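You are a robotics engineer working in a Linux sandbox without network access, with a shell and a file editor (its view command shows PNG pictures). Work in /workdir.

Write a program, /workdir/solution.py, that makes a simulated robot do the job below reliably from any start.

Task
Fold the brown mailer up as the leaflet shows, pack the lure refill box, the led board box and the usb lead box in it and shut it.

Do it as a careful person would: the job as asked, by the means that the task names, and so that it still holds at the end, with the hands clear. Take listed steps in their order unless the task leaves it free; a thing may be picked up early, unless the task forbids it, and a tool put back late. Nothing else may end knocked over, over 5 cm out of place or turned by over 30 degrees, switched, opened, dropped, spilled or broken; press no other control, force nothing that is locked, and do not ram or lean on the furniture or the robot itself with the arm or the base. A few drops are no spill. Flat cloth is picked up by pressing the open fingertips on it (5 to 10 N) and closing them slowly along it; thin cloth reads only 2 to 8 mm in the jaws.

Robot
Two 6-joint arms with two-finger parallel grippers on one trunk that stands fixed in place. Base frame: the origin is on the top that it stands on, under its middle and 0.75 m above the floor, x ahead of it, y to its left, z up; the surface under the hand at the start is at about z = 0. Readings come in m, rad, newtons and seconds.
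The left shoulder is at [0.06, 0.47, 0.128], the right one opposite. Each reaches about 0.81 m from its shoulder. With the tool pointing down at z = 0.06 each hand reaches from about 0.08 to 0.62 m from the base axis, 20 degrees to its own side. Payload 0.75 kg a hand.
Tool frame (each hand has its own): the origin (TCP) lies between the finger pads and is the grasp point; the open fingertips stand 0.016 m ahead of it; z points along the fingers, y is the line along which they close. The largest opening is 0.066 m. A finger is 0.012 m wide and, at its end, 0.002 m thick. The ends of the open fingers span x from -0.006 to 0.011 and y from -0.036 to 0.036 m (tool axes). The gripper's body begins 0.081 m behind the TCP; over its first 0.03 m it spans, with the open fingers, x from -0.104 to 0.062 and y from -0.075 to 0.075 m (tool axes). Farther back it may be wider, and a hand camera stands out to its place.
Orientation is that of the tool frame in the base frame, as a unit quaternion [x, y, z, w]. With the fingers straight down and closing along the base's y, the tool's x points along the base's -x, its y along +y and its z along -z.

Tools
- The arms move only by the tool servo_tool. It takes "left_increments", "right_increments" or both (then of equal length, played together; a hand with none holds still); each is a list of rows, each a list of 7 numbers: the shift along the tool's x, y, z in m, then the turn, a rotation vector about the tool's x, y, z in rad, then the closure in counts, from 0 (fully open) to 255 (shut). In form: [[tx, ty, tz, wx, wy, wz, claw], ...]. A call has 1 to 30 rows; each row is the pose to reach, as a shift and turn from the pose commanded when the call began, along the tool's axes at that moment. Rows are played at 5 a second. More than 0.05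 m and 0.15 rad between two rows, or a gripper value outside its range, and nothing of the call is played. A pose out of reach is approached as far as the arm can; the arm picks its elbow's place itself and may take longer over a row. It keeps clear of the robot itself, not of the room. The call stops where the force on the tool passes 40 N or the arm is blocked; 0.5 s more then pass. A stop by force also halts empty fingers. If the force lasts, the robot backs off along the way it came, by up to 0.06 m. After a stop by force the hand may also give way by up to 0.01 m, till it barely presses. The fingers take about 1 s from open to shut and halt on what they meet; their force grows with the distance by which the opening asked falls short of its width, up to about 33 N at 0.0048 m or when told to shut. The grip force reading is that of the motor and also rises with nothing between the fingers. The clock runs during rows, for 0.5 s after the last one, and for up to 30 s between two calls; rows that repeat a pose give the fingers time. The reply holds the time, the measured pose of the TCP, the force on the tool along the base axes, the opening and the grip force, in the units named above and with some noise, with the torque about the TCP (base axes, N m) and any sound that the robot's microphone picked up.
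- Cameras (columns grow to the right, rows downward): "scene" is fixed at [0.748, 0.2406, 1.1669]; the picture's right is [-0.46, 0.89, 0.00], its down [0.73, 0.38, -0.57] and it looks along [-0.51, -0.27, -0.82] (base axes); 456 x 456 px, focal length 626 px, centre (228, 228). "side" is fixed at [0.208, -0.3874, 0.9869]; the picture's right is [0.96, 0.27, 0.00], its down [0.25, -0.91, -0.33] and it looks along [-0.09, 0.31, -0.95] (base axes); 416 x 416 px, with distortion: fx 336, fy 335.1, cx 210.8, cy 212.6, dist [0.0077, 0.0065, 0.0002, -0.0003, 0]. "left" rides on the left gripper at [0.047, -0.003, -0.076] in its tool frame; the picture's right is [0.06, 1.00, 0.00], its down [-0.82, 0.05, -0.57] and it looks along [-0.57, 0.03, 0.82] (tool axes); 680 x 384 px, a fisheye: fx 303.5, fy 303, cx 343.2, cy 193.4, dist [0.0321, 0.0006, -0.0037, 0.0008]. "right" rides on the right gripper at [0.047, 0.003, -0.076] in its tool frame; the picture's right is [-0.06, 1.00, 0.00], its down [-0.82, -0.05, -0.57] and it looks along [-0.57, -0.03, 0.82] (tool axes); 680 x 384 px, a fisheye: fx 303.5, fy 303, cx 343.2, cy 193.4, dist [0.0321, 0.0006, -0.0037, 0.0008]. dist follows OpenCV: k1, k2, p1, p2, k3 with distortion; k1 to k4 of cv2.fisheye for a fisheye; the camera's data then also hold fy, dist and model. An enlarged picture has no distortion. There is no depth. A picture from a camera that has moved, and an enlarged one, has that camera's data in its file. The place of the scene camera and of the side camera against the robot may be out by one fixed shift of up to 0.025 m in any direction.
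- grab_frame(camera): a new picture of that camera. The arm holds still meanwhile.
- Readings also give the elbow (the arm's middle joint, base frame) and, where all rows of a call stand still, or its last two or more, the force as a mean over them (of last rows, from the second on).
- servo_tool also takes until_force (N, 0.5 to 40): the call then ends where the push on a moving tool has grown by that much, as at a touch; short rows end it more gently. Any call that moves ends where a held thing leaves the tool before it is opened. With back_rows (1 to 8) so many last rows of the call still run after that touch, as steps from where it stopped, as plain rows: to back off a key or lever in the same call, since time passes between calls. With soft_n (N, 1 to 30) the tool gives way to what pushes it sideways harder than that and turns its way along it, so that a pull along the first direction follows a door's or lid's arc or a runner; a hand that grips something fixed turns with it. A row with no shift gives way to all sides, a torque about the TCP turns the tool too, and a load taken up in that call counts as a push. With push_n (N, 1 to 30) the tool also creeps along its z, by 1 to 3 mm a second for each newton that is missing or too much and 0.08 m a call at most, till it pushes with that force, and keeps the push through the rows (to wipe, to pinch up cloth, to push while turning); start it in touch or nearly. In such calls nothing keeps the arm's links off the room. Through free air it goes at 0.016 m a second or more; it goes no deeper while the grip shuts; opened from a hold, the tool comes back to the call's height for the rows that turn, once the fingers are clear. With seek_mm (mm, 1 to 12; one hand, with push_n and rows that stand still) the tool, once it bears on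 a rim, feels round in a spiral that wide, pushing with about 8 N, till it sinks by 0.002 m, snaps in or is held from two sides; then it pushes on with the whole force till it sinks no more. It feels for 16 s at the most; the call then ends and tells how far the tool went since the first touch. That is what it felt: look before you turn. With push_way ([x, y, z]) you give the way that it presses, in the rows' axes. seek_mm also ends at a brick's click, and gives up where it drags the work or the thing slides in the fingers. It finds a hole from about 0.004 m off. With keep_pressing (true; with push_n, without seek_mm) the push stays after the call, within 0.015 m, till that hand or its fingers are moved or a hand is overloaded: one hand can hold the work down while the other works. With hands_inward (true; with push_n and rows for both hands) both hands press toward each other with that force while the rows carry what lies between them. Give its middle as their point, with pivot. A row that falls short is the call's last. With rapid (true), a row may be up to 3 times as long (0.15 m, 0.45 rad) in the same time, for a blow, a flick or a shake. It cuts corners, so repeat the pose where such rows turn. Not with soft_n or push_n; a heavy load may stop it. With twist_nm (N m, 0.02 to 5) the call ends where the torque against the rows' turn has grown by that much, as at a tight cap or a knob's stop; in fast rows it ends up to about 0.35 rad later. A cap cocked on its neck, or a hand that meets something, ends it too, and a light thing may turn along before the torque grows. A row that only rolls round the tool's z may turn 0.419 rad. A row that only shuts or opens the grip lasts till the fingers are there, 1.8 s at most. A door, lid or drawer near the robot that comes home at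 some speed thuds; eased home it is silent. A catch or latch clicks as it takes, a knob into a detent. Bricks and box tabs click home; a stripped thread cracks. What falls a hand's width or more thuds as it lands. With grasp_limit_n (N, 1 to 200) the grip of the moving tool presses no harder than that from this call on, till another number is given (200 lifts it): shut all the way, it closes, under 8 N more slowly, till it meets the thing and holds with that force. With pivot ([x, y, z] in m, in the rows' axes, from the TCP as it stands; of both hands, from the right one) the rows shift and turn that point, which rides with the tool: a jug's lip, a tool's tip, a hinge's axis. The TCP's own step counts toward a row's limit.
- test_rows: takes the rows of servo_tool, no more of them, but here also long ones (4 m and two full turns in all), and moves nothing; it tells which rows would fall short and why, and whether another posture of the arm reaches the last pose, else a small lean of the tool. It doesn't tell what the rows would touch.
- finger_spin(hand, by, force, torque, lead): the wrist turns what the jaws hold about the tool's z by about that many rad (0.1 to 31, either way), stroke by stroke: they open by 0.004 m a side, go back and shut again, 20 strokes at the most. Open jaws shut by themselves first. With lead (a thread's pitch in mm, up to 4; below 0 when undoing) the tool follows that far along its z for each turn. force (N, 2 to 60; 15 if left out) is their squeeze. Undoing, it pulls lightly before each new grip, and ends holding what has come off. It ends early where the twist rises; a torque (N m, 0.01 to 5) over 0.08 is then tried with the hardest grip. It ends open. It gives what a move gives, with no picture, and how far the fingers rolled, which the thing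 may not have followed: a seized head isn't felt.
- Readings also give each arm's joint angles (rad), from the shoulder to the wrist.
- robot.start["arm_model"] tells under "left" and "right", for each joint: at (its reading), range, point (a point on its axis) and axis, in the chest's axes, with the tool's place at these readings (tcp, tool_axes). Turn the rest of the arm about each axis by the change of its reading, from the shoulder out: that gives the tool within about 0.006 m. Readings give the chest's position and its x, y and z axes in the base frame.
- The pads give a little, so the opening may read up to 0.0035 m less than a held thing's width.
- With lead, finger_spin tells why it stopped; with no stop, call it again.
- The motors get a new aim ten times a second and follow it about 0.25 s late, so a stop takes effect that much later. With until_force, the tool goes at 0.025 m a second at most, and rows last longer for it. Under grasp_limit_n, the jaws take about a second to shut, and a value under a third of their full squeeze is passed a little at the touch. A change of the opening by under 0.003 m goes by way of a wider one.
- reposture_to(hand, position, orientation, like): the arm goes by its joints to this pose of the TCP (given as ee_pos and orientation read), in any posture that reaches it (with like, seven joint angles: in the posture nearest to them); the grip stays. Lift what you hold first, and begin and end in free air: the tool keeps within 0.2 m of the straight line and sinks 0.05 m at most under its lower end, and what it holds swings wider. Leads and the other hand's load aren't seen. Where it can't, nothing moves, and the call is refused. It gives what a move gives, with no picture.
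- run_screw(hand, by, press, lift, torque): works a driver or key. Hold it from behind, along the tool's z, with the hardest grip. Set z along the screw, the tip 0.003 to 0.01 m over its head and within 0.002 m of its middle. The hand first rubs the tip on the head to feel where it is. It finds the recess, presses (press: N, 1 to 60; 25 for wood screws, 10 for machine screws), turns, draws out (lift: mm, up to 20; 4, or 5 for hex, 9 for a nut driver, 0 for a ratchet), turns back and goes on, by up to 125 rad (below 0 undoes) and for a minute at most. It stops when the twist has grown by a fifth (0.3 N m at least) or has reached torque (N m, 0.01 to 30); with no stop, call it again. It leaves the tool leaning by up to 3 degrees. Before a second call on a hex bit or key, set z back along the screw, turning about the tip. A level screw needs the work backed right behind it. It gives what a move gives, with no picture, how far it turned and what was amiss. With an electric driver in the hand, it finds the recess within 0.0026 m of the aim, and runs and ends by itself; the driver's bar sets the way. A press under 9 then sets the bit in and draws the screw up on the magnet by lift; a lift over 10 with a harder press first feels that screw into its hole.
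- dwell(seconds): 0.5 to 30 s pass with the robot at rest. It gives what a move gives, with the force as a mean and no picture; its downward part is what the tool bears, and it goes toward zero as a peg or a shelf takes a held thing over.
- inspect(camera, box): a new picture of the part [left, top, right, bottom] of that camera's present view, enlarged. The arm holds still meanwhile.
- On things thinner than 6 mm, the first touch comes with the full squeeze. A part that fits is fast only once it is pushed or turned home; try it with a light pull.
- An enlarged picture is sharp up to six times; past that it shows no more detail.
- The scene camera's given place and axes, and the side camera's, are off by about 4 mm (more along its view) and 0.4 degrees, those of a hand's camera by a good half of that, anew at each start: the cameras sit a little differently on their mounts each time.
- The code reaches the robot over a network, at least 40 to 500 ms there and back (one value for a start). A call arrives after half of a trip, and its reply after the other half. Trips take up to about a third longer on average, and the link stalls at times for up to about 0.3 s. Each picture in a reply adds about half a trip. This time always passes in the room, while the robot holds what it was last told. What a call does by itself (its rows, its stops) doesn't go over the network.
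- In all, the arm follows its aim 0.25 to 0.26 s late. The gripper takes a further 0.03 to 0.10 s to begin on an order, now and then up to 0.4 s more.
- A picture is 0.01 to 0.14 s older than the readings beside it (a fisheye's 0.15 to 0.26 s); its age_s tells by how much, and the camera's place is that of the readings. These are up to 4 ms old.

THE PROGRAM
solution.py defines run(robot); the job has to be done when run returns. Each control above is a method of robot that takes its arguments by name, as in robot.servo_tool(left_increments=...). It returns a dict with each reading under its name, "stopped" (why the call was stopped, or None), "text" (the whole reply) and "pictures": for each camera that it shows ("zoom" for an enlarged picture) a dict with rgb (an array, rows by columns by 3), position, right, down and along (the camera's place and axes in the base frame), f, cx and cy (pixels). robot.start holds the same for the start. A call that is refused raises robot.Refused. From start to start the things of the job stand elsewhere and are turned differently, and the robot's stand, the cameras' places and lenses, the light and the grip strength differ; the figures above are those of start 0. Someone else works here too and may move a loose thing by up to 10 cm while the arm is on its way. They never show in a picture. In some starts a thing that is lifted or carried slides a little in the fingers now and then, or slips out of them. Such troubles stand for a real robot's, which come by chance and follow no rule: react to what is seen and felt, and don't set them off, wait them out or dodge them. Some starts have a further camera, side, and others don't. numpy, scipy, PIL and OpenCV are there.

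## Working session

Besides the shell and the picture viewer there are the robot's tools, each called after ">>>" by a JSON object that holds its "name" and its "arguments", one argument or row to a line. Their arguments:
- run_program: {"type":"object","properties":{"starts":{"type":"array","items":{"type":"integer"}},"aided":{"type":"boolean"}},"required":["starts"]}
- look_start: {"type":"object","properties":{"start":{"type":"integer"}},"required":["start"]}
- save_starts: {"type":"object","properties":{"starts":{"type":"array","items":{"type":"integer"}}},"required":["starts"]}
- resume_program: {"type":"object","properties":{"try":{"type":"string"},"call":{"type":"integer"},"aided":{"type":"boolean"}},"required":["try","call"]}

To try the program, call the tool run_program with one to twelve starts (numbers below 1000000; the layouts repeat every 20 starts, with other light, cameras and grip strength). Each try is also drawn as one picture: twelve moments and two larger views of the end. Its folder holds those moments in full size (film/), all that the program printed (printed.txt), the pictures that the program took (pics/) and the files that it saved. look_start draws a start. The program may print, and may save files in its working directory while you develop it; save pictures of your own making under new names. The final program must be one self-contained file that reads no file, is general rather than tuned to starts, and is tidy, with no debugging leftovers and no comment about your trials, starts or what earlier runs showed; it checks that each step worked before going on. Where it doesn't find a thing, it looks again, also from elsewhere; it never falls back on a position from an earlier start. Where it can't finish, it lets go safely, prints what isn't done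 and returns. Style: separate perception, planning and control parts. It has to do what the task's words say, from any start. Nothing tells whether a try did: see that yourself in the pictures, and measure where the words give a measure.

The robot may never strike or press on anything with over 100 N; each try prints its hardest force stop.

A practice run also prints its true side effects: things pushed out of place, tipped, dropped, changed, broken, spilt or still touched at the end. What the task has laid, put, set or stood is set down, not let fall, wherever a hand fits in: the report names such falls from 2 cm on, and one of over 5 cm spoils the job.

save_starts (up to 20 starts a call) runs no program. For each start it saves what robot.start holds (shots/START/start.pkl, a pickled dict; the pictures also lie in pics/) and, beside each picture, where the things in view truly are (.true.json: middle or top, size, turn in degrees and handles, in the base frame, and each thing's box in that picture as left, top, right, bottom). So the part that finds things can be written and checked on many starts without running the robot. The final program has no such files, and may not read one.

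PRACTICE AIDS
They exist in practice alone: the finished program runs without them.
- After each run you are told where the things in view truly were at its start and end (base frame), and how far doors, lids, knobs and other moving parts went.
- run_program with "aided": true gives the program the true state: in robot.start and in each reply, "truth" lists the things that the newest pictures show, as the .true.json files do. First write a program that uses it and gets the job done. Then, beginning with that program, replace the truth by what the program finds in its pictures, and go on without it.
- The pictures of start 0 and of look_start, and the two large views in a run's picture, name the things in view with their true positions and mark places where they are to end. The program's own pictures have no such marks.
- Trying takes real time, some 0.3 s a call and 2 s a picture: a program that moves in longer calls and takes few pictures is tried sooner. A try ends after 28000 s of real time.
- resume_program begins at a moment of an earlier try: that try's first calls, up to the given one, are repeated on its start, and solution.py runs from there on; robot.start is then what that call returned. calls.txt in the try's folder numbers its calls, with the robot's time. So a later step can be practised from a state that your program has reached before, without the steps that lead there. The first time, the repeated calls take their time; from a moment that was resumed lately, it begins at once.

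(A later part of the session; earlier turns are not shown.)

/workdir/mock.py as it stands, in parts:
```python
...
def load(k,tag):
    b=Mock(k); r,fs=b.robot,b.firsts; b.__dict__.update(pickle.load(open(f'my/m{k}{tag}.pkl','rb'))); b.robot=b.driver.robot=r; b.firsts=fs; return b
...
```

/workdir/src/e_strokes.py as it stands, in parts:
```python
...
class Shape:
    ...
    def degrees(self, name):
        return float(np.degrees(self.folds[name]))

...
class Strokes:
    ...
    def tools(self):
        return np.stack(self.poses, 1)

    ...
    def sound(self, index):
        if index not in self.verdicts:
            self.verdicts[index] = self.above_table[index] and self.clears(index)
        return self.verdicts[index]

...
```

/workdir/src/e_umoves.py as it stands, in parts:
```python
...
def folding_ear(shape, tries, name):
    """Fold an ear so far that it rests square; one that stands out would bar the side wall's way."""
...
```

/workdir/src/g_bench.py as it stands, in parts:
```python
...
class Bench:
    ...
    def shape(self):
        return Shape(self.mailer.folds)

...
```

```bash
cd /workdir; awk '/call 332 /,/call 386 /' runs/052_start5/out.txt | cut -c1-130; echo; awk '/call 142 /,/call 224 /' runs/052_start2/out.txt | cut -c1-130; grep -h -A5 "plan ('fold', ('front ear" runs/05[012]_start{3,4,8,11}/out.txt 2>/dev/null | grep "plan\|fold [lr] tip" | cut -c1-110
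```

```text
== FW=85 BW=73 LBE=97 LWT=-26 RBE=-10 call 332 t=583 cpu=78 @13:18:55 | BW=70? FW=82? LBE=88 RBE=-11 | [245, -186, 2] 140 t0
 plan ('fold', ('front ear', -1)) 0.72 R:asi=90,swi=0,fli=-1 L:x=150,y=-20,azi=90,lea=0,rol=180 1s
  [336] glance sh0.68 mv [-2.1 -0.   0.2] BAD LBE=97/88 LFE~90 LOW~90
[338] set+grip l tip [151.5 -22.2   3.3] err [ 1.4 -0.5  0.3] F [-4.  3. 26.] op 61.3
[340] fold r tip [-53.6 -58.2  32.7] err [ 0.4 -3.2  0.9] F [ 0.  5. -0.] op 11.3
  [345] NO sh0.69 mv [ 4.  -4.5 -1.5] BAD LFE=0/6 LBE=97/88 LFE~1
  [350] seen sh0.83 mv [ 3.9 -0.4 -1.1] LFE~2
== FW=84 BW=70 LFE=9 LBE=89 RBE=-9 call 350 t=618 cpu=82 @13:19:47 | BW=70 FW=84 LBE=88 LFE=6? RBE=-11 | [245, -185, 2] 140 t0
 plan ('fold', ('front ear', -1)) 0.71 R:asi=90,swi=0,fli=-1 L:x=150,y=-20,azi=90,lea=0,rol=180 0s
  [354] glance sh0.73 mv [-2.5 -0.2  0.8] LOW~90
[356] set+grip l tip [151.5 -22.3   3.2] err [ 1.4 -0.7  0.2] F [-3.  4. 25.] op 61.9
[358] fold r tip [-50.8 -58.2  33.8] err [ 2.6 -1.9  2.1] F [-0.  5. -0.] op 8.1
  [363] NO sh0.67 mv [ 2.8 -3.9 -1.9] BAD LFE=115/8 LFE~7
  [368] seen sh0.83 mv [ 3.9  0.7 -1.4] LFE~4
== FW=84 BW=72 LFE=23 LBE=88 RBE=-9 call 368 t=653 cpu=86 @13:20:39 | BW=71 FW=84 LBE=88 LFE=8? RBE=-11 | [243, -184, 2] 139 t0
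 plan ('fold', ('front ear', -1)) 0.71 R:asi=90,swi=0,fli=-1 L:x=150,y=-20,azi=90,lea=0,rol=180 0s
  [372] glance sh0.65 mv [-3.1 -0.7  0.8] BAD LFE=23/8
[374] set+grip l tip [148.2 -26.2   3.3] err [-1.9 -4.4  0.3] F [-6.  1. 32.] op 61.6
[376] fold r tip [-49.8 -59.5  34.6] err [ 3.2 -2.2  3. ] F [ 0.  5. -0.] op 6.7
  [381] NO sh0.70 mv [ 3.2 -1.6 -1.4] BAD LFE=117/8 LFE~7
  [386] seen sh0.85 mv [ 4.5  2.2 -1.1] LFE~2
== FW=84 BW=72 LFE=7 LBE=88 RBE=-9 call 386 t=688 cpu=89 @13:21:35 | BW=71 FW=84 LBE=88 LFE=8? RBE=-11 | [241, -185, 2] 139 t0

== FW=80 BW=89 LBE=-18 RBE=-16 call 142 t=308 cpu=29 @13:10:48 | BW=89 FW=86? LBE=-18 LFE=-4? RBE=-18 RFE=-4 | [261, 58, 2] -61 t0
 slide L:alo=40,asi=0,fli=1 [263.5  55.8 -60.7] -> [303.5  15.8 119.3] 19
  [145] glance sh0.68 mv [-2.4 -0.8  0.6] BAD LFE=0/-4 RFE=0/-4
[147] set+grip l tip [-41.2 -63.8  43.6] err [ 0.5 -0.1 -0.3] F [-1. -1.  7.] op 2.4
  [152] glance sh0.77 mv [-1.6  0.   0.4] BAD LFE=0/-4 RFE=0/-4 FW~1
 plan ('fold', ('back ear', -1)) 1.41 R:azi=180,lea=51,rol=135,fol=0.3,ris=20 L:x=150,y=-20,azi=240,lea=16,rol=0 4s
  [156] glance sh0.73 mv [ 2.2  2.3 -0.7] BAD RFE=0/-4
[158] set+grip l tip [149.5 -21.9   2.3] err [ 0.5 -0.4 -1.8] F [-1.  2. 29.] op 61.7
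[161] fold r tip [-51.9  46.   22.2] err [-2.  -0.1 -7.2] F [ 1. -9. -0.] op 0.0
  [166] glance sh0.71 mv [ 0.9 -0.9 -0.4] BAD LFE=0/-4 LLW=0/56 RFE=0/-4 LFE~90 LBE~4
== FW=81 BW=78 LBE=83 RBE=-17 call 166 t=367 cpu=35 @13:12:33 | BW=70? FW=79? LBE=86 LFE=-4 LLW=56 L=-4? RBE=-18 RFE=-4 | [299, 16
 slide R:alo=40,asi=30,fli=-1 [301.5  16.5 118.5] -> [321.5  -3.5  48.5] 8
  [169] glance sh0.80 mv [-1.4 -5.4 -0.3] BAD LFE=0/-4 LLW=0/56 RFE=0/-4
[171] set+grip r tip [-38.7 -62.7  43.9] err [-0.2  0.8 -0.9] F [-1.  3.  1.] op 2.5
  [175] glance sh0.79 mv [0.7 0.8 1.2] BAD LFE=0/-4 RFE=0/-4 FW~1
 plan ('fold', ('back ear', 1)) 1.26 L:azi=30,lea=58,rol=180,fol=0.45,ris=20 R:x=-150,y=0,azi=270,lea=16,rol=180 5s
  [179] glance sh0.75 mv [ 1.3  1.5 -0.2] BAD LFE=0/-4
[181] set+grip r tip [-151.4    1.5    3.9] err [-1.4 -0.  -1.2] F [ 5.  4. 28.] op 62.2
[183] fold l tip [49.8 50.3 25.7] err [-0.8 -1.  -5.8] F [-1. -8. -0.] op 0.0
  [188] glance sh0.83 mv [-1.1  0.6  0.5] BAD LFE=0/-4 RFE=0/-4 RBE~5
== FW=78 BW=73 LBE=85 LLW=58 RBE=89 call 188 t=416 cpu=41 @13:13:49 | BW=74? FW=78? LBE=86 LFE=-4 LLW=56? RBE=90 RFE=-4 | [318, 0,
 plan ('fold', ('front ear', -1)) 0.69 R:asi=90,swi=0,fli=-1 L:x=150,y=20,azi=330,lea=0,rol=0 0s
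  [192] glance sh0.82 mv [0.2 0.2 0.2] BAD LFE=0/-4 RFE=0/-4
[194] set+grip l tip [150.5  19.    2.4] err [-0.8 -0.2 -0.6] F [ 1.  0. 25.] op 62.3
[196] fold r tip [-53.3 -60.1  32.1] err [ 0.9 -1.7  0.4] F [-6.  0. -0.] op 10.8
  [201] glance sh0.87 mv [-5.2 23.6 -7.9] BAD FW=64/86 LFE=116/3 RFE=0/-4 LFE~6
== FW=64 BW=73 LFE=116 LBE=85 LLW=57 RBE=90 call 201 t=443 cpu=42 @13:14:33 | BW=74? FW=86 LBE=86 LFE=3 LLW=56? RBE=90 RFE=-4 | [2
 slide R:alo=40,asi=0,fli=-1 [298.3  10.4  42.4] -> [258.3  10.4  82.4] 5
  [204] glance sh0.90 mv [ 0.7  0.1 -0.3] BAD FW=64/86 LFE=116/3 RFE=0/-4
[206] set+grip r tip [-37.3 -75.8  40.4] err [ 0.9 -0.5  0.2] F [-1. -0.  0.] op 0.0
  [209] glance sh0.82 mv [-0.8  3.  -0.6] BAD FW=68/86 LFE=114/3 LBE=91/86 RFE=0/-4 FW~2
 plan ('fold', ('front ear', 1)) 1.91 R:asi=105,swi=0,fli=-1 L:x=-125,y=0,azi=210,lea=0,rol=0 5s
  no travel ['left', 'right'] ((25,),)
  [214] glance sh0.61 mv [-0.5  0.1 -0.2] BAD FW=68/86 LFE=113/3 LBE=91/86 RFE=0/-4 FW~90 LFE~90
   TEXT 216 ['the left forearm leant on something, up to 6 N']
[216] set+grip l tip [-125.    -0.6    1.5] err [ 1.4  0.2 -1.5] F [ 3. -2. 23.] op 62.2
[219] fold r tip [ 56.6 -61.9  23.5] err [-0.7  1.6 -7.9] F [ 8.  2. -1.] op 10.8
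   TEXT 221 ['the left forearm leant on something, up to 5 N']
  [224] glance sh0.85 mv [0.4 0.6 0.6] BAD LFE=114/-0 LBE=91/86 LFE~90 RFE~2
== FW=71 BW=75 LFE=114 LBE=91 LLW=57 RFE=93 RBE=90 call 224 t=498 cpu=53 @13:15:51 | BW=74? FW=70 LBE=86 LLW=56 RBE=90 RFE=94 | [2
 plan ('fold', ('front ear', -1)) 0.83 L:asi=90,swi=0,fli=1 R:x=125,y=-20,azi=120,lea=16,rol=180 1s
[205] fold l tip [-56.1 -53.4  24.2] err [ 1.2  1.5 -7.6] F [-8.  4. -0.] op 11.3
 plan ('fold', ('front ear', 1)) 1.32 R:asi=105,swi=0,fli=-1 L:x=-150,y=20,azi=210,lea=0,rol=0 0s
[247] fold r tip [ 56.  -56.9  24.4] err [-1.3  2.  -7.8] F [ 7.  1. -1.] op 10.6
 plan ('fold', ('front ear', -1)) 0.62 R:asi=90,swi=0,fli=1 L:x=125,y=-20,azi=270,lea=0,rol=0 0s
[145] fold r tip [-55.9 -55.   32. ] err [ 1.5 -0.8  0.2] F [-1.  6.  0.] op 10.5
 plan ('fold', ('front ear', 1)) 0.64 L:asi=75,swi=0,fli=-1 R:x=-125,y=-20,azi=180,lea=0,rol=180 4s
[195] fold l tip [ 59.6 -58.7  31. ] err [ 2.   0.2 -0.3] F [6. 3. 0.] op 10.5
 plan ('fold', ('front ear', -1)) 0.88 R:asi=90,swi=0,fli=1 L:x=125,y=-20,azi=270,lea=0,rol=0 1s
[128] fold r tip [-58.7 -56.1  31.1] err [-1.2 -0.1 -0.7] F [-4.  7. -0.] op 10.7
 plan ('fold', ('front ear', 1)) 1.41 R:asi=105,swi=0,fli=-1 L:x=-150,y=-20,azi=90,lea=16,rol=180 0s
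[169] fold r tip [ 57.8 -57.6  28.6] err [ 0.2 -0.3 -3.7] F [ 7.  2. -0.] op 11.3
 plan ('fold', ('front ear', -1)) 1.13 L:asi=105,swi=0,fli=1 R:x=150,y=-20,azi=30,lea=0,rol=0 1s
[170] fold l tip [-56.8 -55.4  24.7] err [ 0.5 -0.2 -7.5] F [-5.  2. -1.] op 10.5
 plan ('fold', ('front ear', -1)) 0.66 R:asi=90,swi=0,fli=1 L:x=125,y=0,azi=240,lea=0,rol=0 1s
[185] fold r tip [-59.  -56.4  30.7] err [-2.3 -1.6 -1. ] F [-1.  7. -0.] op 9.2
 plan ('fold', ('front ear', -1)) 0.59 R:asi=90,swi=0,fli=1 L:x=125,y=-20,azi=60,lea=0,rol=180 1s
[198] fold r tip [-57.1 -56.8  31.4] err [-0.9 -1.7 -0.2] F [-2.  6. -0.] op 5.6
 plan ('fold', ('front ear', -1)) 0.59 R:asi=90,swi=0,fli=1 L:x=125,y=-20,azi=90,lea=0,rol=180 0s
[216] fold r tip [-65.7 -58.3  32.6] err [-9.1 -2.3  1. ] F [-8.  8.  1.] op 6.9
 plan ('fold', ('front ear', 1)) 1.0 L:asi=105,swi=0,fli=-1 R:x=-125,y=-20,azi=150,lea=0,rol=0 0s
[252] fold l tip [ 59.8 -54.   32.9] err [2.4 0.3 0.7] F [3. 6. 0.] op 10.6
 plan ('fold', ('front ear', -1)) 0.65 R:asi=75,swi=0,fli=1 L:x=125,y=-20,azi=240,lea=0,rol=0 0s
[151] fold r tip [-55.7 -57.9  31. ] err [ 1.8 -1.8 -0.4] F [-6.  4.  1.] op 9.0
 plan ('fold', ('front ear', 1)) 0.59 L:asi=75,swi=0,fli=-1 R:x=-125,y=-20,azi=180,lea=0,rol=180 5s
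[198] fold l tip [ 56.7 -60.7  30.7] err [-0.8 -3.  -0.7] F [4. 5. 0.] op 8.9
```

```bash
cd /workdir; cat > my/fm2.py <<'E'
import sys; sys.path.insert(0,'/workdir')
from exp import *
P=builtins.print
b,_=pickle.load(open('runs/052_start5/st/350.pkl','rb'))
n=('front ear',-1); sh=b.shape.but({n:0,('top',-1):0})
st=folding_ear(sh,0,n).strokes
P([round(ph.shape.degrees(n)) for ph in st.phases[2:8]])
for i in range(len(st.ways)):
    out=[]
    for tool,ph in list(zip(st.tools[i],st.phases))[2:8]:
        N=ph.shape.way(n,Z); R=tool[:3,:3]; f=-st.ways[i].flip; m=N@R
        out.append(round(float(np.degrees(np.arctan(.383*abs(m[0])+.378*max(f*m[1],0)-m[2])))))
    P(st.ways[i],st.sound(i),out)
E
python3 my/fm2.py; awk '/call 83 /,/call 215 /' runs/052_start0/out.txt | cut -c1-150 | grep -v anchor
```

```text
[15, 30, 45, 60, 80, 100]
(60, 0, -1) True [12, 7, 2, -3, -10, -9]
(60, 0, 1) True [12, 7, 2, -3, -10, -9]
(75, 0, -1) True [20, 19, 16, 12, 6, 6]
(75, 0, 1) True [20, 19, 16, 12, 6, 6]
(90, 0, -1) True [28, 28, 27, 25, 21, 20]
(90, 0, 1) True [28, 28, 27, 25, 21, 20]
(105, 0, -1) True [34, 36, 36, 35, 32, 31]
(105, 0, 1) True [34, 36, 36, 35, 32, 31]
(60, 14, -1) True [8, 4, -1, -5, -10, -9]
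(60, 14, 1) True [8, 4, -1, -5, -10, -9]
(75, 14, -1) True [19, 17, 14, 10, 6, 6]
(75, 14, 1) True [19, 17, 14, 10, 6, 6]
(90, 14, -1) True [28, 28, 26, 24, 21, 20]
(90, 14, 1) True [28, 28, 26, 24, 21, 20]
(105, 14, -1) True [36, 36, 36, 35, 32, 31]
(105, 14, 1) True [36, 36, 36, 35, 32, 31]
(60, 28, -1) True [3, 0, -4, -7, -10, -9]
(60, 28, 1) True [3, 0, -4, -7, -10, -9]
(75, 28, -1) True [16, 14, 12, 9, 6, 6]
(75, 28, 1) True [16, 14, 12, 9, 6, 6]
(90, 28, -1) True [28, 27, 25, 23, 21, 20]
(90, 28, 1) True [28, 27, 25, 23, 21, 20]
(105, 28, -1) True [36, 36, 35, 34, 32, 31]
(105, 28, 1) True [36, 36, 35, 34, 32, 31]
== FW=51 call 83 t=128 cpu=19 @13:05:10 | FW=51 | [70, -171, 2] 32 t0
 slide R:alo=-40,asi=0,fli=-1 [  67.6 -169.4   31.6] -> [ 167.6 -189.4   51.6] 6
  [86] glance sh0.72 mv [  0.2 -15.3   0.8] BAD FW=55/51
 plan ('lift', 'front') 0.91 R:alo=-30,asi=-16,fli=-1 1s
  [88] glance sh0.77 mv [-4.5  9.1 -0.3]
[91] grip r tip [ 31.5 -69.    1.2] err [-0.2  1.1 -3. ] F [-7. -2. 18.] op 14.8
[92] fold r tip [ 33.3 -55.6   1.7] err [ 1.6  0.7 -4.6] F [ -8. -13.  29.] op 1.9
  [95] glance sh0.92 mv [10.6  2.7 -0.5] FW~1
== FW=67 call 95 t=149 cpu=21 @13:05:49 | FW=66 | [75, -171, 2] 32 t0
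 plan ('overfold', 'front') 0.28 R:alo=-45,asi=0,fli=-1 0s
  [97] glance sh0.72 mv [ 3.1 -0.5 -0.5]
[99] set+grip r tip [ 44.1 -57.2   0.7] err [-2.5 -1.6 -2.3] F [-0. -3. 32.] op 65.1
   TEXT 100 ['stopped in row 20 (right hand): the force on the tool passed its limit at 40 N (the readings are from after the stop); the commanded pos
[100] fold STOPPED r tip [ 45.9 -34.3   9.3] err [0. 0. 0.] F [ -9. -13.  31.] op 21.1
   TEXT 101 ['stopped in row 5 (right hand): the force on the tool passed its limit at 40 N (the readings are from after the stop); the commanded pose
  [103] glance sh0.85 mv [-0.8  9.7  0.8] FW~1
== FW=92 call 103 t=163 cpu=22 @13:06:18 | FW=93 RBE=2 | [73, -160, 2] 32 t0
 slide R:alo=40,asi=0,fli=-1 [  71.8 -160.1   32. ] -> [ 131.8 -120.1 -158. ] 18
  [106] NO sh0.15 mv [-2.7 -1.   1.5] BAD FW=94/76 FW~90
  [109] glance sh0.89 mv [-12.2  11.5  -4.7]
 slide R:alo=40,asi=0,fli=-1 [  55.4 -156.8   27.3] -> [ 155.4 -116.8 -162.7] 19
  [111] glance sh0.69 mv [-0.5 -3.7 -0.1]
[113] set+grip r tip [-37.2 -67.2  45.5] err [ 1.  -1.1  2.1] F [ 1.  0. -1.] op 2.4
  [118] glance sh0.92 mv [-2.9  4.7  0.3] FW~1
 plan ('lift', 'back') 0.99 R:azi=135,lea=46,rol=90,fol=0,ris=0 L:alo=60,asi=0,fli=-1 4s
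  [123] glance sh0.75 mv [ 0.8  2.1 -1.3] BAD LBE=-4/1
[125] set+grip l tip [-58.3 -69.7  38.9] err [-0.  -0.3 -3.6] F [-1. -2. -0.] op 1.9
[126] rock l tip [-46.2 -69.6  94.4] err [ 1.9  0.1 -9.2] F [-0. -1. -3.] op 1.9
[128] down l tip [-53.2 -74.   39.4] err [ 5.  -4.4 -3.1] F [ 3. -7. 17.] op 2.1
[129] shift l tip [-57.6 -36.6   2.6] err [ 0.5 -7.8 -0.4] F [-0. -8. 31.] op 65.8
[130] fold r tip [-92.2  61.3 136.2] err [ -1.  -10.    0.3] F [ 4.  3. -0.] op 0.2
  [136] NO sh0.62 mv [ 10.9 -11.2  -1.3] BAD BW=30/37 BW~90
  [141] seen sh0.86 mv [10.9 -6.4 -0.9] BW~1
== FW=76 BW=38 call 141 t=234 cpu=29 @13:09:21 | BW=37 FW=76? | [148, -114, 2] -165 t0
 slide R:alo=40,asi=0,fli=1 [ 147.1 -119.6 -164.7] -> [ 267.1 -219.6 -104.7] 7
  [143] NO sh0.66 mv [-3.4 -5.4 -0.2]
  [146] glance sh0.82 mv [-2.8 -5.5 -0.2]
[148] set+grip r tip [-41.5 -66.1  42.3] err [ 0.2  0.7 -0.9] F [ 1.  2. -1.] op 2.0
  [152] glance sh0.84 mv [ 0.2 -0.7  0.1] FW~1
 plan ('overfold', 'back') 2.13 R:azi=45,lea=48,rol=90,fol=0,ris=0 L:x=-158,y=0,azi=180,lea=40,rol=180 3s
  [156] glance sh0.71 mv [ 5.2  0.1 -0.1]
[158] set+grip l tip [-160.4    0.2    5.4] err [-3.6  0.2 -2.4] F [ 8.  8. 19.] op 59.3
   TEXT 161 ['stopped in row 13 (right hand): the force on the tool passed its limit at 43 N (the readings are from after the stop); the commanded pos
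[161] fold STOPPED r tip [58.9 11.1 45.2] err [0. 0. 0.] F [13.  6. 39.] op 0.0
  [166] NO sh0.07 mv [-0.1 -6.8 -3.5] BAD BW=36/79 L=0/6 FW~90 BW~4 TF~90 LFE~90 LBE~90 LLW~90 LOW~90 LIW~90 RFE~90 RBE~90 RLW~90 ROW~90 RIW~90
  [173] seen sh0.86 mv [ -4.4 -71.8 -29.6] BW~1
== FW=74 BW=71 L=4 call 173 t=279 cpu=35 @13:11:07 | BW=69 FW=74 L=6 | [198, -199, 2] -134 t0
 slide R:alo=40,asi=0,fli=1 [ 196.8 -202.3 -134.2] -> [ 256.8 -142.3   -4.2] 16
  [175] glance sh0.75 mv [  3.5 -10.7  -0. ] BAD FW=78/74
[177] set+grip r tip [-41.5 -66.7  41.8] err [ 0.1  1.7 -1. ] F [-0.  0.  0.] op 2.5
  [182] glance sh0.77 mv [-10.2  -2.2  -0.3] FW~1
 plan ('overfold', 'back') 1.3 L:azi=150,lea=48,rol=180,fol=0,ris=0 R:x=158,y=0,azi=330,lea=40,rol=180 3s
  [186] glance sh0.75 mv [ 1.1 -4.3  0.4]
[188] set+grip r tip [156.6   1.1  10. ] err [-0.2  0.5  2. ] F [-6. -5. 30.] op 59.4
[190] fold l tip [-58.1   5.1  42. ] err [-3.9 -5.3  7.8] F [-2. 12. 17.] op 0.2
  [196] glance sh0.74 mv [ 2.3 -1.1  1.2] BAD BW=74/90 L=0/6 RBE=0/-17 BW~1 RBE~90
== FW=75 BW=74 LBE=-14 ROW=3 call 196 t=332 cpu=41 @13:12:56 | BW=90 FW=74? LBE=-17 L=6 RBE=-17 | [248, -146, 2] -3 t0
 plan ('overfold', 'back') 1.3 L:azi=150,lea=48,rol=225,fol=0,ris=0 R:x=158,y=0,azi=330,lea=40,rol=180 1s
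  [200] NO sh0.56 mv [ 1.6 -0.3  0.4] BAD BW=73/90 L=0/6 RBE=0/-17 FW~90 RBE~90 RLW~90 ROW~90
  [204] glance sh0.76 mv [-0.6  0.9 -0.1] BAD BW=94/90 L=0/6 RBE=0/-17 RBE~90
[206] set+grip r tip [158.6   1.1   9.8] err [1.6 0.4 2. ] F [-3. -4. 33.] op 59.5
[208] fold l tip [-57.6   7.5  35.2] err [-3.7 -2.2  5.7] F [-0. 13. 16.] op 0.2
  [214] glance sh0.72 mv [-0.7 -2.7  1.1] BAD L=0/5 RBE=0/-27 BW~0 RBE~90
== FW=70 BW=97 LBE=-28 ROW=3 call 214 t=371 cpu=50 @13:14:08 | BW=93 FW=74? LBE=-26 L=5 RBE=-27 | [248, -148, 2] -2 t0
FAILED Trouble("the arms cannot get at the mailer to fold ('back ear', -1)")
    snap 215 | BW=93 FW=74? LBE=-26 L=5 RBE=-27 | [248, -148, 2] -2 t0
```

View /workdir/runs/052_start0/film.png

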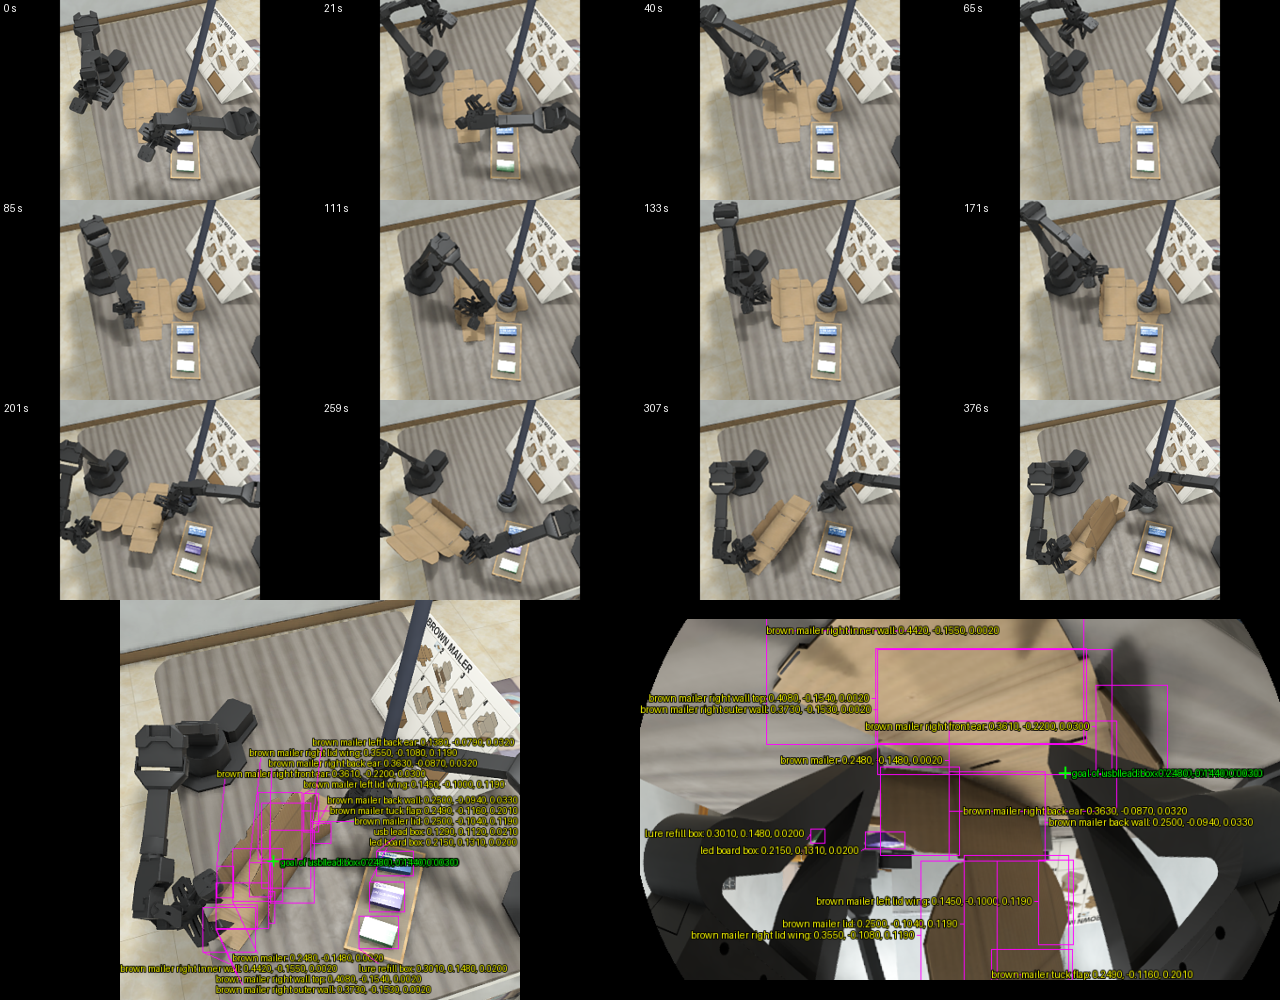

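```bash
cd /workdir && wc -l src/*.py && ls runs | tail -12 && cat mkdev.py && cat sm lg
```

```text
   123 src/a_geometry.py
   100 src/b_mailer.py
   178 src/c_robot.py
   533 src/d_vision.py
   200 src/e_planning.py
   667 src/e_strokes.py
    89 src/e_tslides.py
   187 src/e_umoves.py
   201 src/f_control.py
   275 src/g_bench.py
   267 src/h_job.py
  2820 total
049_start22
049_start4
049_start8
050_start22
050_start4
050_start8
051_start3
051_start8
052_start0
052_start11
052_start2
052_start5
import time,sys
open('/workdir/solution.py','w').write(f'''import sys; sys.path.insert(0,'/workdir')
from exp import *
@guarded
def run(robot):
    b=begin(robot,cls=Dev); b.robot.real={int(time.time())+int(sys.argv[1])*60}; b.survey(); mark(b,'cal')
    b.patience={{('lift','front'):12,('lift','back'):4,'roll':3,'fold':4,'seat':3,'close':3}}; b.robot.until=1600
    b.snaps=set()
    if attempt(b.work_off,b.agenda.walls): late(b)
    else: b.snap()
''')
#!/bin/bash
grep -E "^ plan|^ slide|TEXT|FAILED|no travel|STOPPED|^==|Error$X" runs/$1_start$2/out.txt | sed -E 's/^== .*call ([0-9]+) (t=[0-9]+) [^|]*\|([^|]*)\| \[([-0-9]*), ([-0-9]*), [0-9]*\](.*)$/ =\1 \2\3@\4,\5\6/; s/\(the readings.*//; s/; the commanded.*//; s/ t0$//; s/\?//g; s/stopped in row ([0-9]+) \((.)[a-z]* hand\): the force on the tool passed its limit at/r\1 \2 F/; s/stopped in row.*left the tool/parted/; s/ err \[0. 0. 0.\].*//; s/[a-z]{3}=//g; s/ [0-9]+s$//; s/no travel.*/NT/' | tr -d "'()" | paste -sd' ' | sed 's/ plan /\n/g; s/ slide/\n slide/g; s/  */ /g' | cut -c1-${W:-260}
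#!/bin/bash
# lg RUN START [from-pattern]
grep -v "^  File\|^    [a-z~^]* *[~^]\|^    [a-rt-z]\|^    self\|^Traceback" runs/$1_start$2/out.txt | sed -n "/${3:-.}/,\$p" | cut -c1-${W:-170}
```

```bash
cd /workdir && cat src/h_job.py
```

```text
# ======================================================================================
# The job
# ======================================================================================

COMFORTABLE = 2.0


class Job(Bench):
    """Plans each move, plays it, and looks whether it worked."""

    def __init__(self, robot):
        super().__init__(robot)
        self.agenda = Agenda()

    def prepare(self, moves):
        """One of the moves and a plan for it; where all are awkward or impossible, the mailer is slid first."""
        for slid in range(6):
            best, steps = None, []
            for move in moves:
                steps.append(move.step(self.shape))
                plan = steps[-1].choose(self.chains, self.room, self.mailer.place)
                if plan and plan.cost < COMFORTABLE + 0.5 * slid:
                    return move, plan
                if plan and (best is None or plan.cost < best[1].cost):
                    best = move, plan
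            if slid == 5:
                break
            slides = Slides(self.shape, self.mailer.place, self.chains, self.room, self.rng)
            way = next(filter(None, (slides.toward(step, best[1].cost - 0.4 if best else np.inf) for step in steps)), None)
            if way is None:
                break
            self.slide(*way)
        if best is None:
            raise Trouble(f"the arms cannot get at the mailer to {' '.join(map(str, moves[0].name))}")
        return best

    def hover(self, *choices):
        """Bring the hands to where their strokes begin and look; tells whether the mailer is still as planned for."""
        planned = self.mailer
        goals = {choice.side: (choice.joints[0], choice.strokes.openings[0]) for choice in choices}
        self.park(*(SHOULDERS.keys() - goals.keys()))
        if not self.travel(goals, (25,)):
            self.park(*goals)
            if not self.travel(goals):
                self.observe()
                return False
        eyes = [OTHER[side] if self.arms[side].loaded else side for side in goals]
        if not self.glance(eyes) and not self.glance([*eyes, *self.fixed]):
            self.observe()
            if planned.offset(self.mailer) > 12 or not self.travel(goals):
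                return False
        return planned.offset(self.mailer) < 12

    def play(self, choice, *legs, stride=9.0, **options):
        keys = choice.keys(self.mailer.place, *legs)
        return not keys or self.driver.follow(choice.side, keys, stride, **options)

    def take(self, choice):
        """From hovering to the first touch and the grip; a pinch has to feel the card."""
        arm = self.arms[choice.side]
        limit, *_ = choice.strokes.grip
        stages = [["set"], ["grip"]] if limit < 200 else [["set", "grip"]]
        return (self.play(choice, "hover", "near", hold=1) and all(self.play(choice, *legs) for legs in stages[:-1])
                and self.play(choice, *stages[-1], hold=1, grasp_limit_n=limit) and (arm.grip != CARD or 0.3 < arm.opening < 8))

    def let_go(self, choice):
        if not self.play(choice, "back", "open", "leave") and not self.play(choice, "open", "leave"):
            self.back_off(choice.side, choice.strokes.openings[-1])

    def slide(self, grip, places):
        """Take hold of the mailer and slide it through the places."""
        if not self.hover(grip):
            return
        arm = self.arms[grip.side]
        if self.take(grip):
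            keys = [grip.keys(pose(p=Z) @ place, "grip")[0] for place in places]
            self.driver.follow(grip.side, keys, 16)
            reached = places[np.argmin([np.abs(difference(key.tool, arm.tool)) @ vec(1, 1, 1, 100, 100, 100) for key in keys])]
            self.mailer = self.mailer.moved(reached)
            self.seen = self.seen.moved(blend(reached, places[0], 0.4 * arm.push.any()))
        self.let_go(grip)
        self.check([grip.side], "front")

    def check(self, sides, crease):
        if not self.glance([*sides, "scene"], crease):
            self.observe(crease)

    def latch(self, work):
        """Squeeze a rolled wall and work it up and down till its tabs are heard to click home."""
        for attempt in range(3):
            if attempt:
                self.play(work, "ease", hold=1)
            self.play(work, "clamp", hold=3)
            self.play(work, "latch", hold=1)
            if self.driver.heard.count("click") >= 2:
                return

    def stroke(self, work, hold):
        """Play a stroke, with the other hand holding the mailer if need be; tells whether nothing stopped it."""
        def holder(leg, **options):
            return hold is None or self.play(hold, leg, **options)

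        strokes = work.strokes
        if not ((hold is None or self.take(hold)) and holder("rock", stride=6, hold=2) and self.take(work)
                and holder("down", stride=6) and holder("shift") and self.play(work, "raise")
                and self.play(work, "fold", stride=strokes.stride, hold=2 + 5 * min(strokes.wait, 1), grasp_limit_n=strokes.grip[1])):
            return False
        if work.keys(self.mailer.place, "finish"):
            self.let_go(hold)
            self.mailer, hold = Mailer(self.mailer.place, strokes.shape_after("fold").folds), self.park(hold.side)
            if not self.play(work, "finish", stride=6, hold=3):
                return False
            self.latch(work)
        if strokes.wait > 1:
            self.robot.dwell(seconds=strokes.wait - 1)
        self.let_go(work)
        if hold:
            self.let_go(hold)
        return True

    def carry_out(self, moves):
        """Make one of the moves and measure what came of it; gives the move."""
        for _ in range(4):
            move, (_, work, hold) = self.prepare(moves)
            choices = [work] if hold is None else [hold, work]
            if not self.hover(*choices):
                continue
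            self.driver.heard = ""
            if self.stroke(work, hold):
                for arm in self.arms.values():
                    arm.boldness = 1.0
            else:
                for choice in choices[::-1]:
                    self.back_off(choice.side, max(self.arms[choice.side].opening, choice.strokes.openings[-1]))
            self.agenda.note(move, self.driver.heard)
            self.firm = latched(self.agenda.clicked)
            self.mailer = Mailer(self.mailer.place, work.strokes.shape_after("leave").folds).folded(self.firm)
            self.check([choice.side for choice in choices], move.crease)
            return move
        raise Trouble("the hands cannot get to the mailer")

    def work_off(self, due):
        """Make moves till none is due."""
        while moves := due(self.shape):
            if self.agenda.tries[moves[0].name] >= 18:
                raise Trouble(f"it does not work to {' '.join(map(str, moves[0].name))}")
            self.carry_out(moves)

    # ---- Packing ----

    def fetch(self, parcel, pick, planned):
        """Look at the box once more from above and lift it; gives where it stood, or None if it is not in the hand."""
        side, arm = pick.side, self.arms[pick.side]
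        self.park(OTHER[side])
        if not self.travel({side: (pick.joints[0], OPEN)}):
            return None
        found = find_parcel([self.shoot(side)], parcel, planned, 24, self.support)
        place = min((found.place, found.place @ planar(0, 0, np.pi)), key=lambda place: np.abs(place - planned).sum())
        if found.score < SPOTTED or joint_room(arm.chain.joints(pick.keys(place, "set")[0].tool)) < -0.05:
            return None
        self.driver.follow(side, pick.keys(place, "hover", "near"), hold=1)
        if self.driver.follow(side, pick.keys(place, "set"), 8, hold=1):
            self.driver.follow(side, pick.keys(place, "grip"), hold=3, grasp_limit_n=pick.strokes.grip[0])
            arm.loaded = bool(abs(arm.opening + 1.5 - parcel.size[0]) < 8)
        if not arm.loaded:
            self.back_off(side, OPEN)
            return None
        self.driver.follow(side, pick.keys(place, "leave"))
        return place

    def set_down(self, side, down, opened):
        self.driver.follow(side, down, 8, hold=1)
        self.arms[side].loaded = False
        self.driver.follow(side, opened, 14)

    def put_back(self, pick, place):
        if self.travel({pick.side: (pick.joints[0], OPEN)}):
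            self.set_down(pick.side, pick.keys(place, "grip"), pick.keys(place, "set") + pick.keys(place, "hover"))

    def stow(self, step):
        """Carry the box that is in the hand to the mailer and set it down in it; tells whether that could be done."""
        for _ in range(3):
            plan = step.choose(self.chains, self.room, self.mailer.place)
            if plan and self.hover(plan.work):
                put, place = plan.work, self.mailer.place
                self.set_down(put.side, put.keys(place, "hover", "near", "set"), put.keys(place, "open", "leave"))
                return True
        return False

    def shows(self, side, parcel, near):
        """Whether this hand's camera shows the box close to a pose, in the mailer."""
        found = find_parcel([self.shoot(side)], parcel, near, 32, self.support)
        return found.score > 0.7 * SPOTTED and self.is_inside(found.place)

    def pack(self, parcel):
        """Put a box into the mailer, on top of those that are there."""
        near = self.room.board
        for _ in range(6):
            near = self.locate(parcel, near)
            if self.is_inside(near):
                break
            pick, near, step = packing(self.shape, parcel, self.level, near, self.chains, self.room)
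            self.prepare([Move(("pack", parcel.name), None, lambda shape: step)])
            try:
                place = self.fetch(parcel, pick, near)
                if place is None:
                    continue
                if not self.stow(step):
                    self.put_back(pick, place)
                    continue
                near = self.mailer.place
                if self.shows(pick.side, parcel, near):
                    break
            except Slipped:
                near = self.arms[pick.side].tool
                self.back_off(pick.side, OPEN)
        else:
            raise Trouble(f"the {parcel.name} cannot be packed")
        self.level += parcel.size[2]

    # ---- The whole ----

    def raise_walls(self):
        self.work_off(self.agenda.walls)

    def shut(self):
        """Shut the lid, and see that it stays so with the hands clear."""
        for _ in range(4):
            self.work_off(self.agenda.lid)
            self.park(*SHOULDERS)
            self.robot.dwell(seconds=5)
            self.observe("lid")
            if not self.agenda.lid(self.shape):
                return
        raise Trouble("the lid does not stay shut")

    def stand_down(self):
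        """Set down what a hand still carries, open both hands and draw them up."""
        for side, arm in self.arms.items():
            with contextlib.suppress(Trouble, self.robot.Refused):
                if arm.loaded:
                    tool = arm.tool
                    low = nudged(tool, vec(0, 0, self.support(tool[None])[0] + 5 - apply(tool, TIP * Z)[2], 0, 0, 0))
                    self.set_down(side, [Key(low, arm.grip, squeeze=OPEN)], [Key(low, OPEN), Key(tool, OPEN)])
                if self.room and not self.is_parked(side):
                    self.back_off(side, OPEN)
        if self.room:
            with contextlib.suppress(Trouble, self.robot.Refused):
                self.park(*SHOULDERS)


def run(robot):
    job = Job(robot)
    steps = [("find the things", job.survey), ("fold up the mailer's walls", job.raise_walls),
             *((f"pack the {parcel.name}", functools.partial(job.pack, parcel)) for parcel in PARCELS),
             ("shut the mailer", job.shut)]
    while steps:
        try:
            steps[0][1]()
        except (Trouble, robot.Refused) as trouble:
            job.stand_down()
            print(f"Stopped: {trouble}. Not done: {'; '.join(name for name, _ in steps)}.")
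            return
        del steps[0]
    print("The mailer is folded up, packed and shut.")
```

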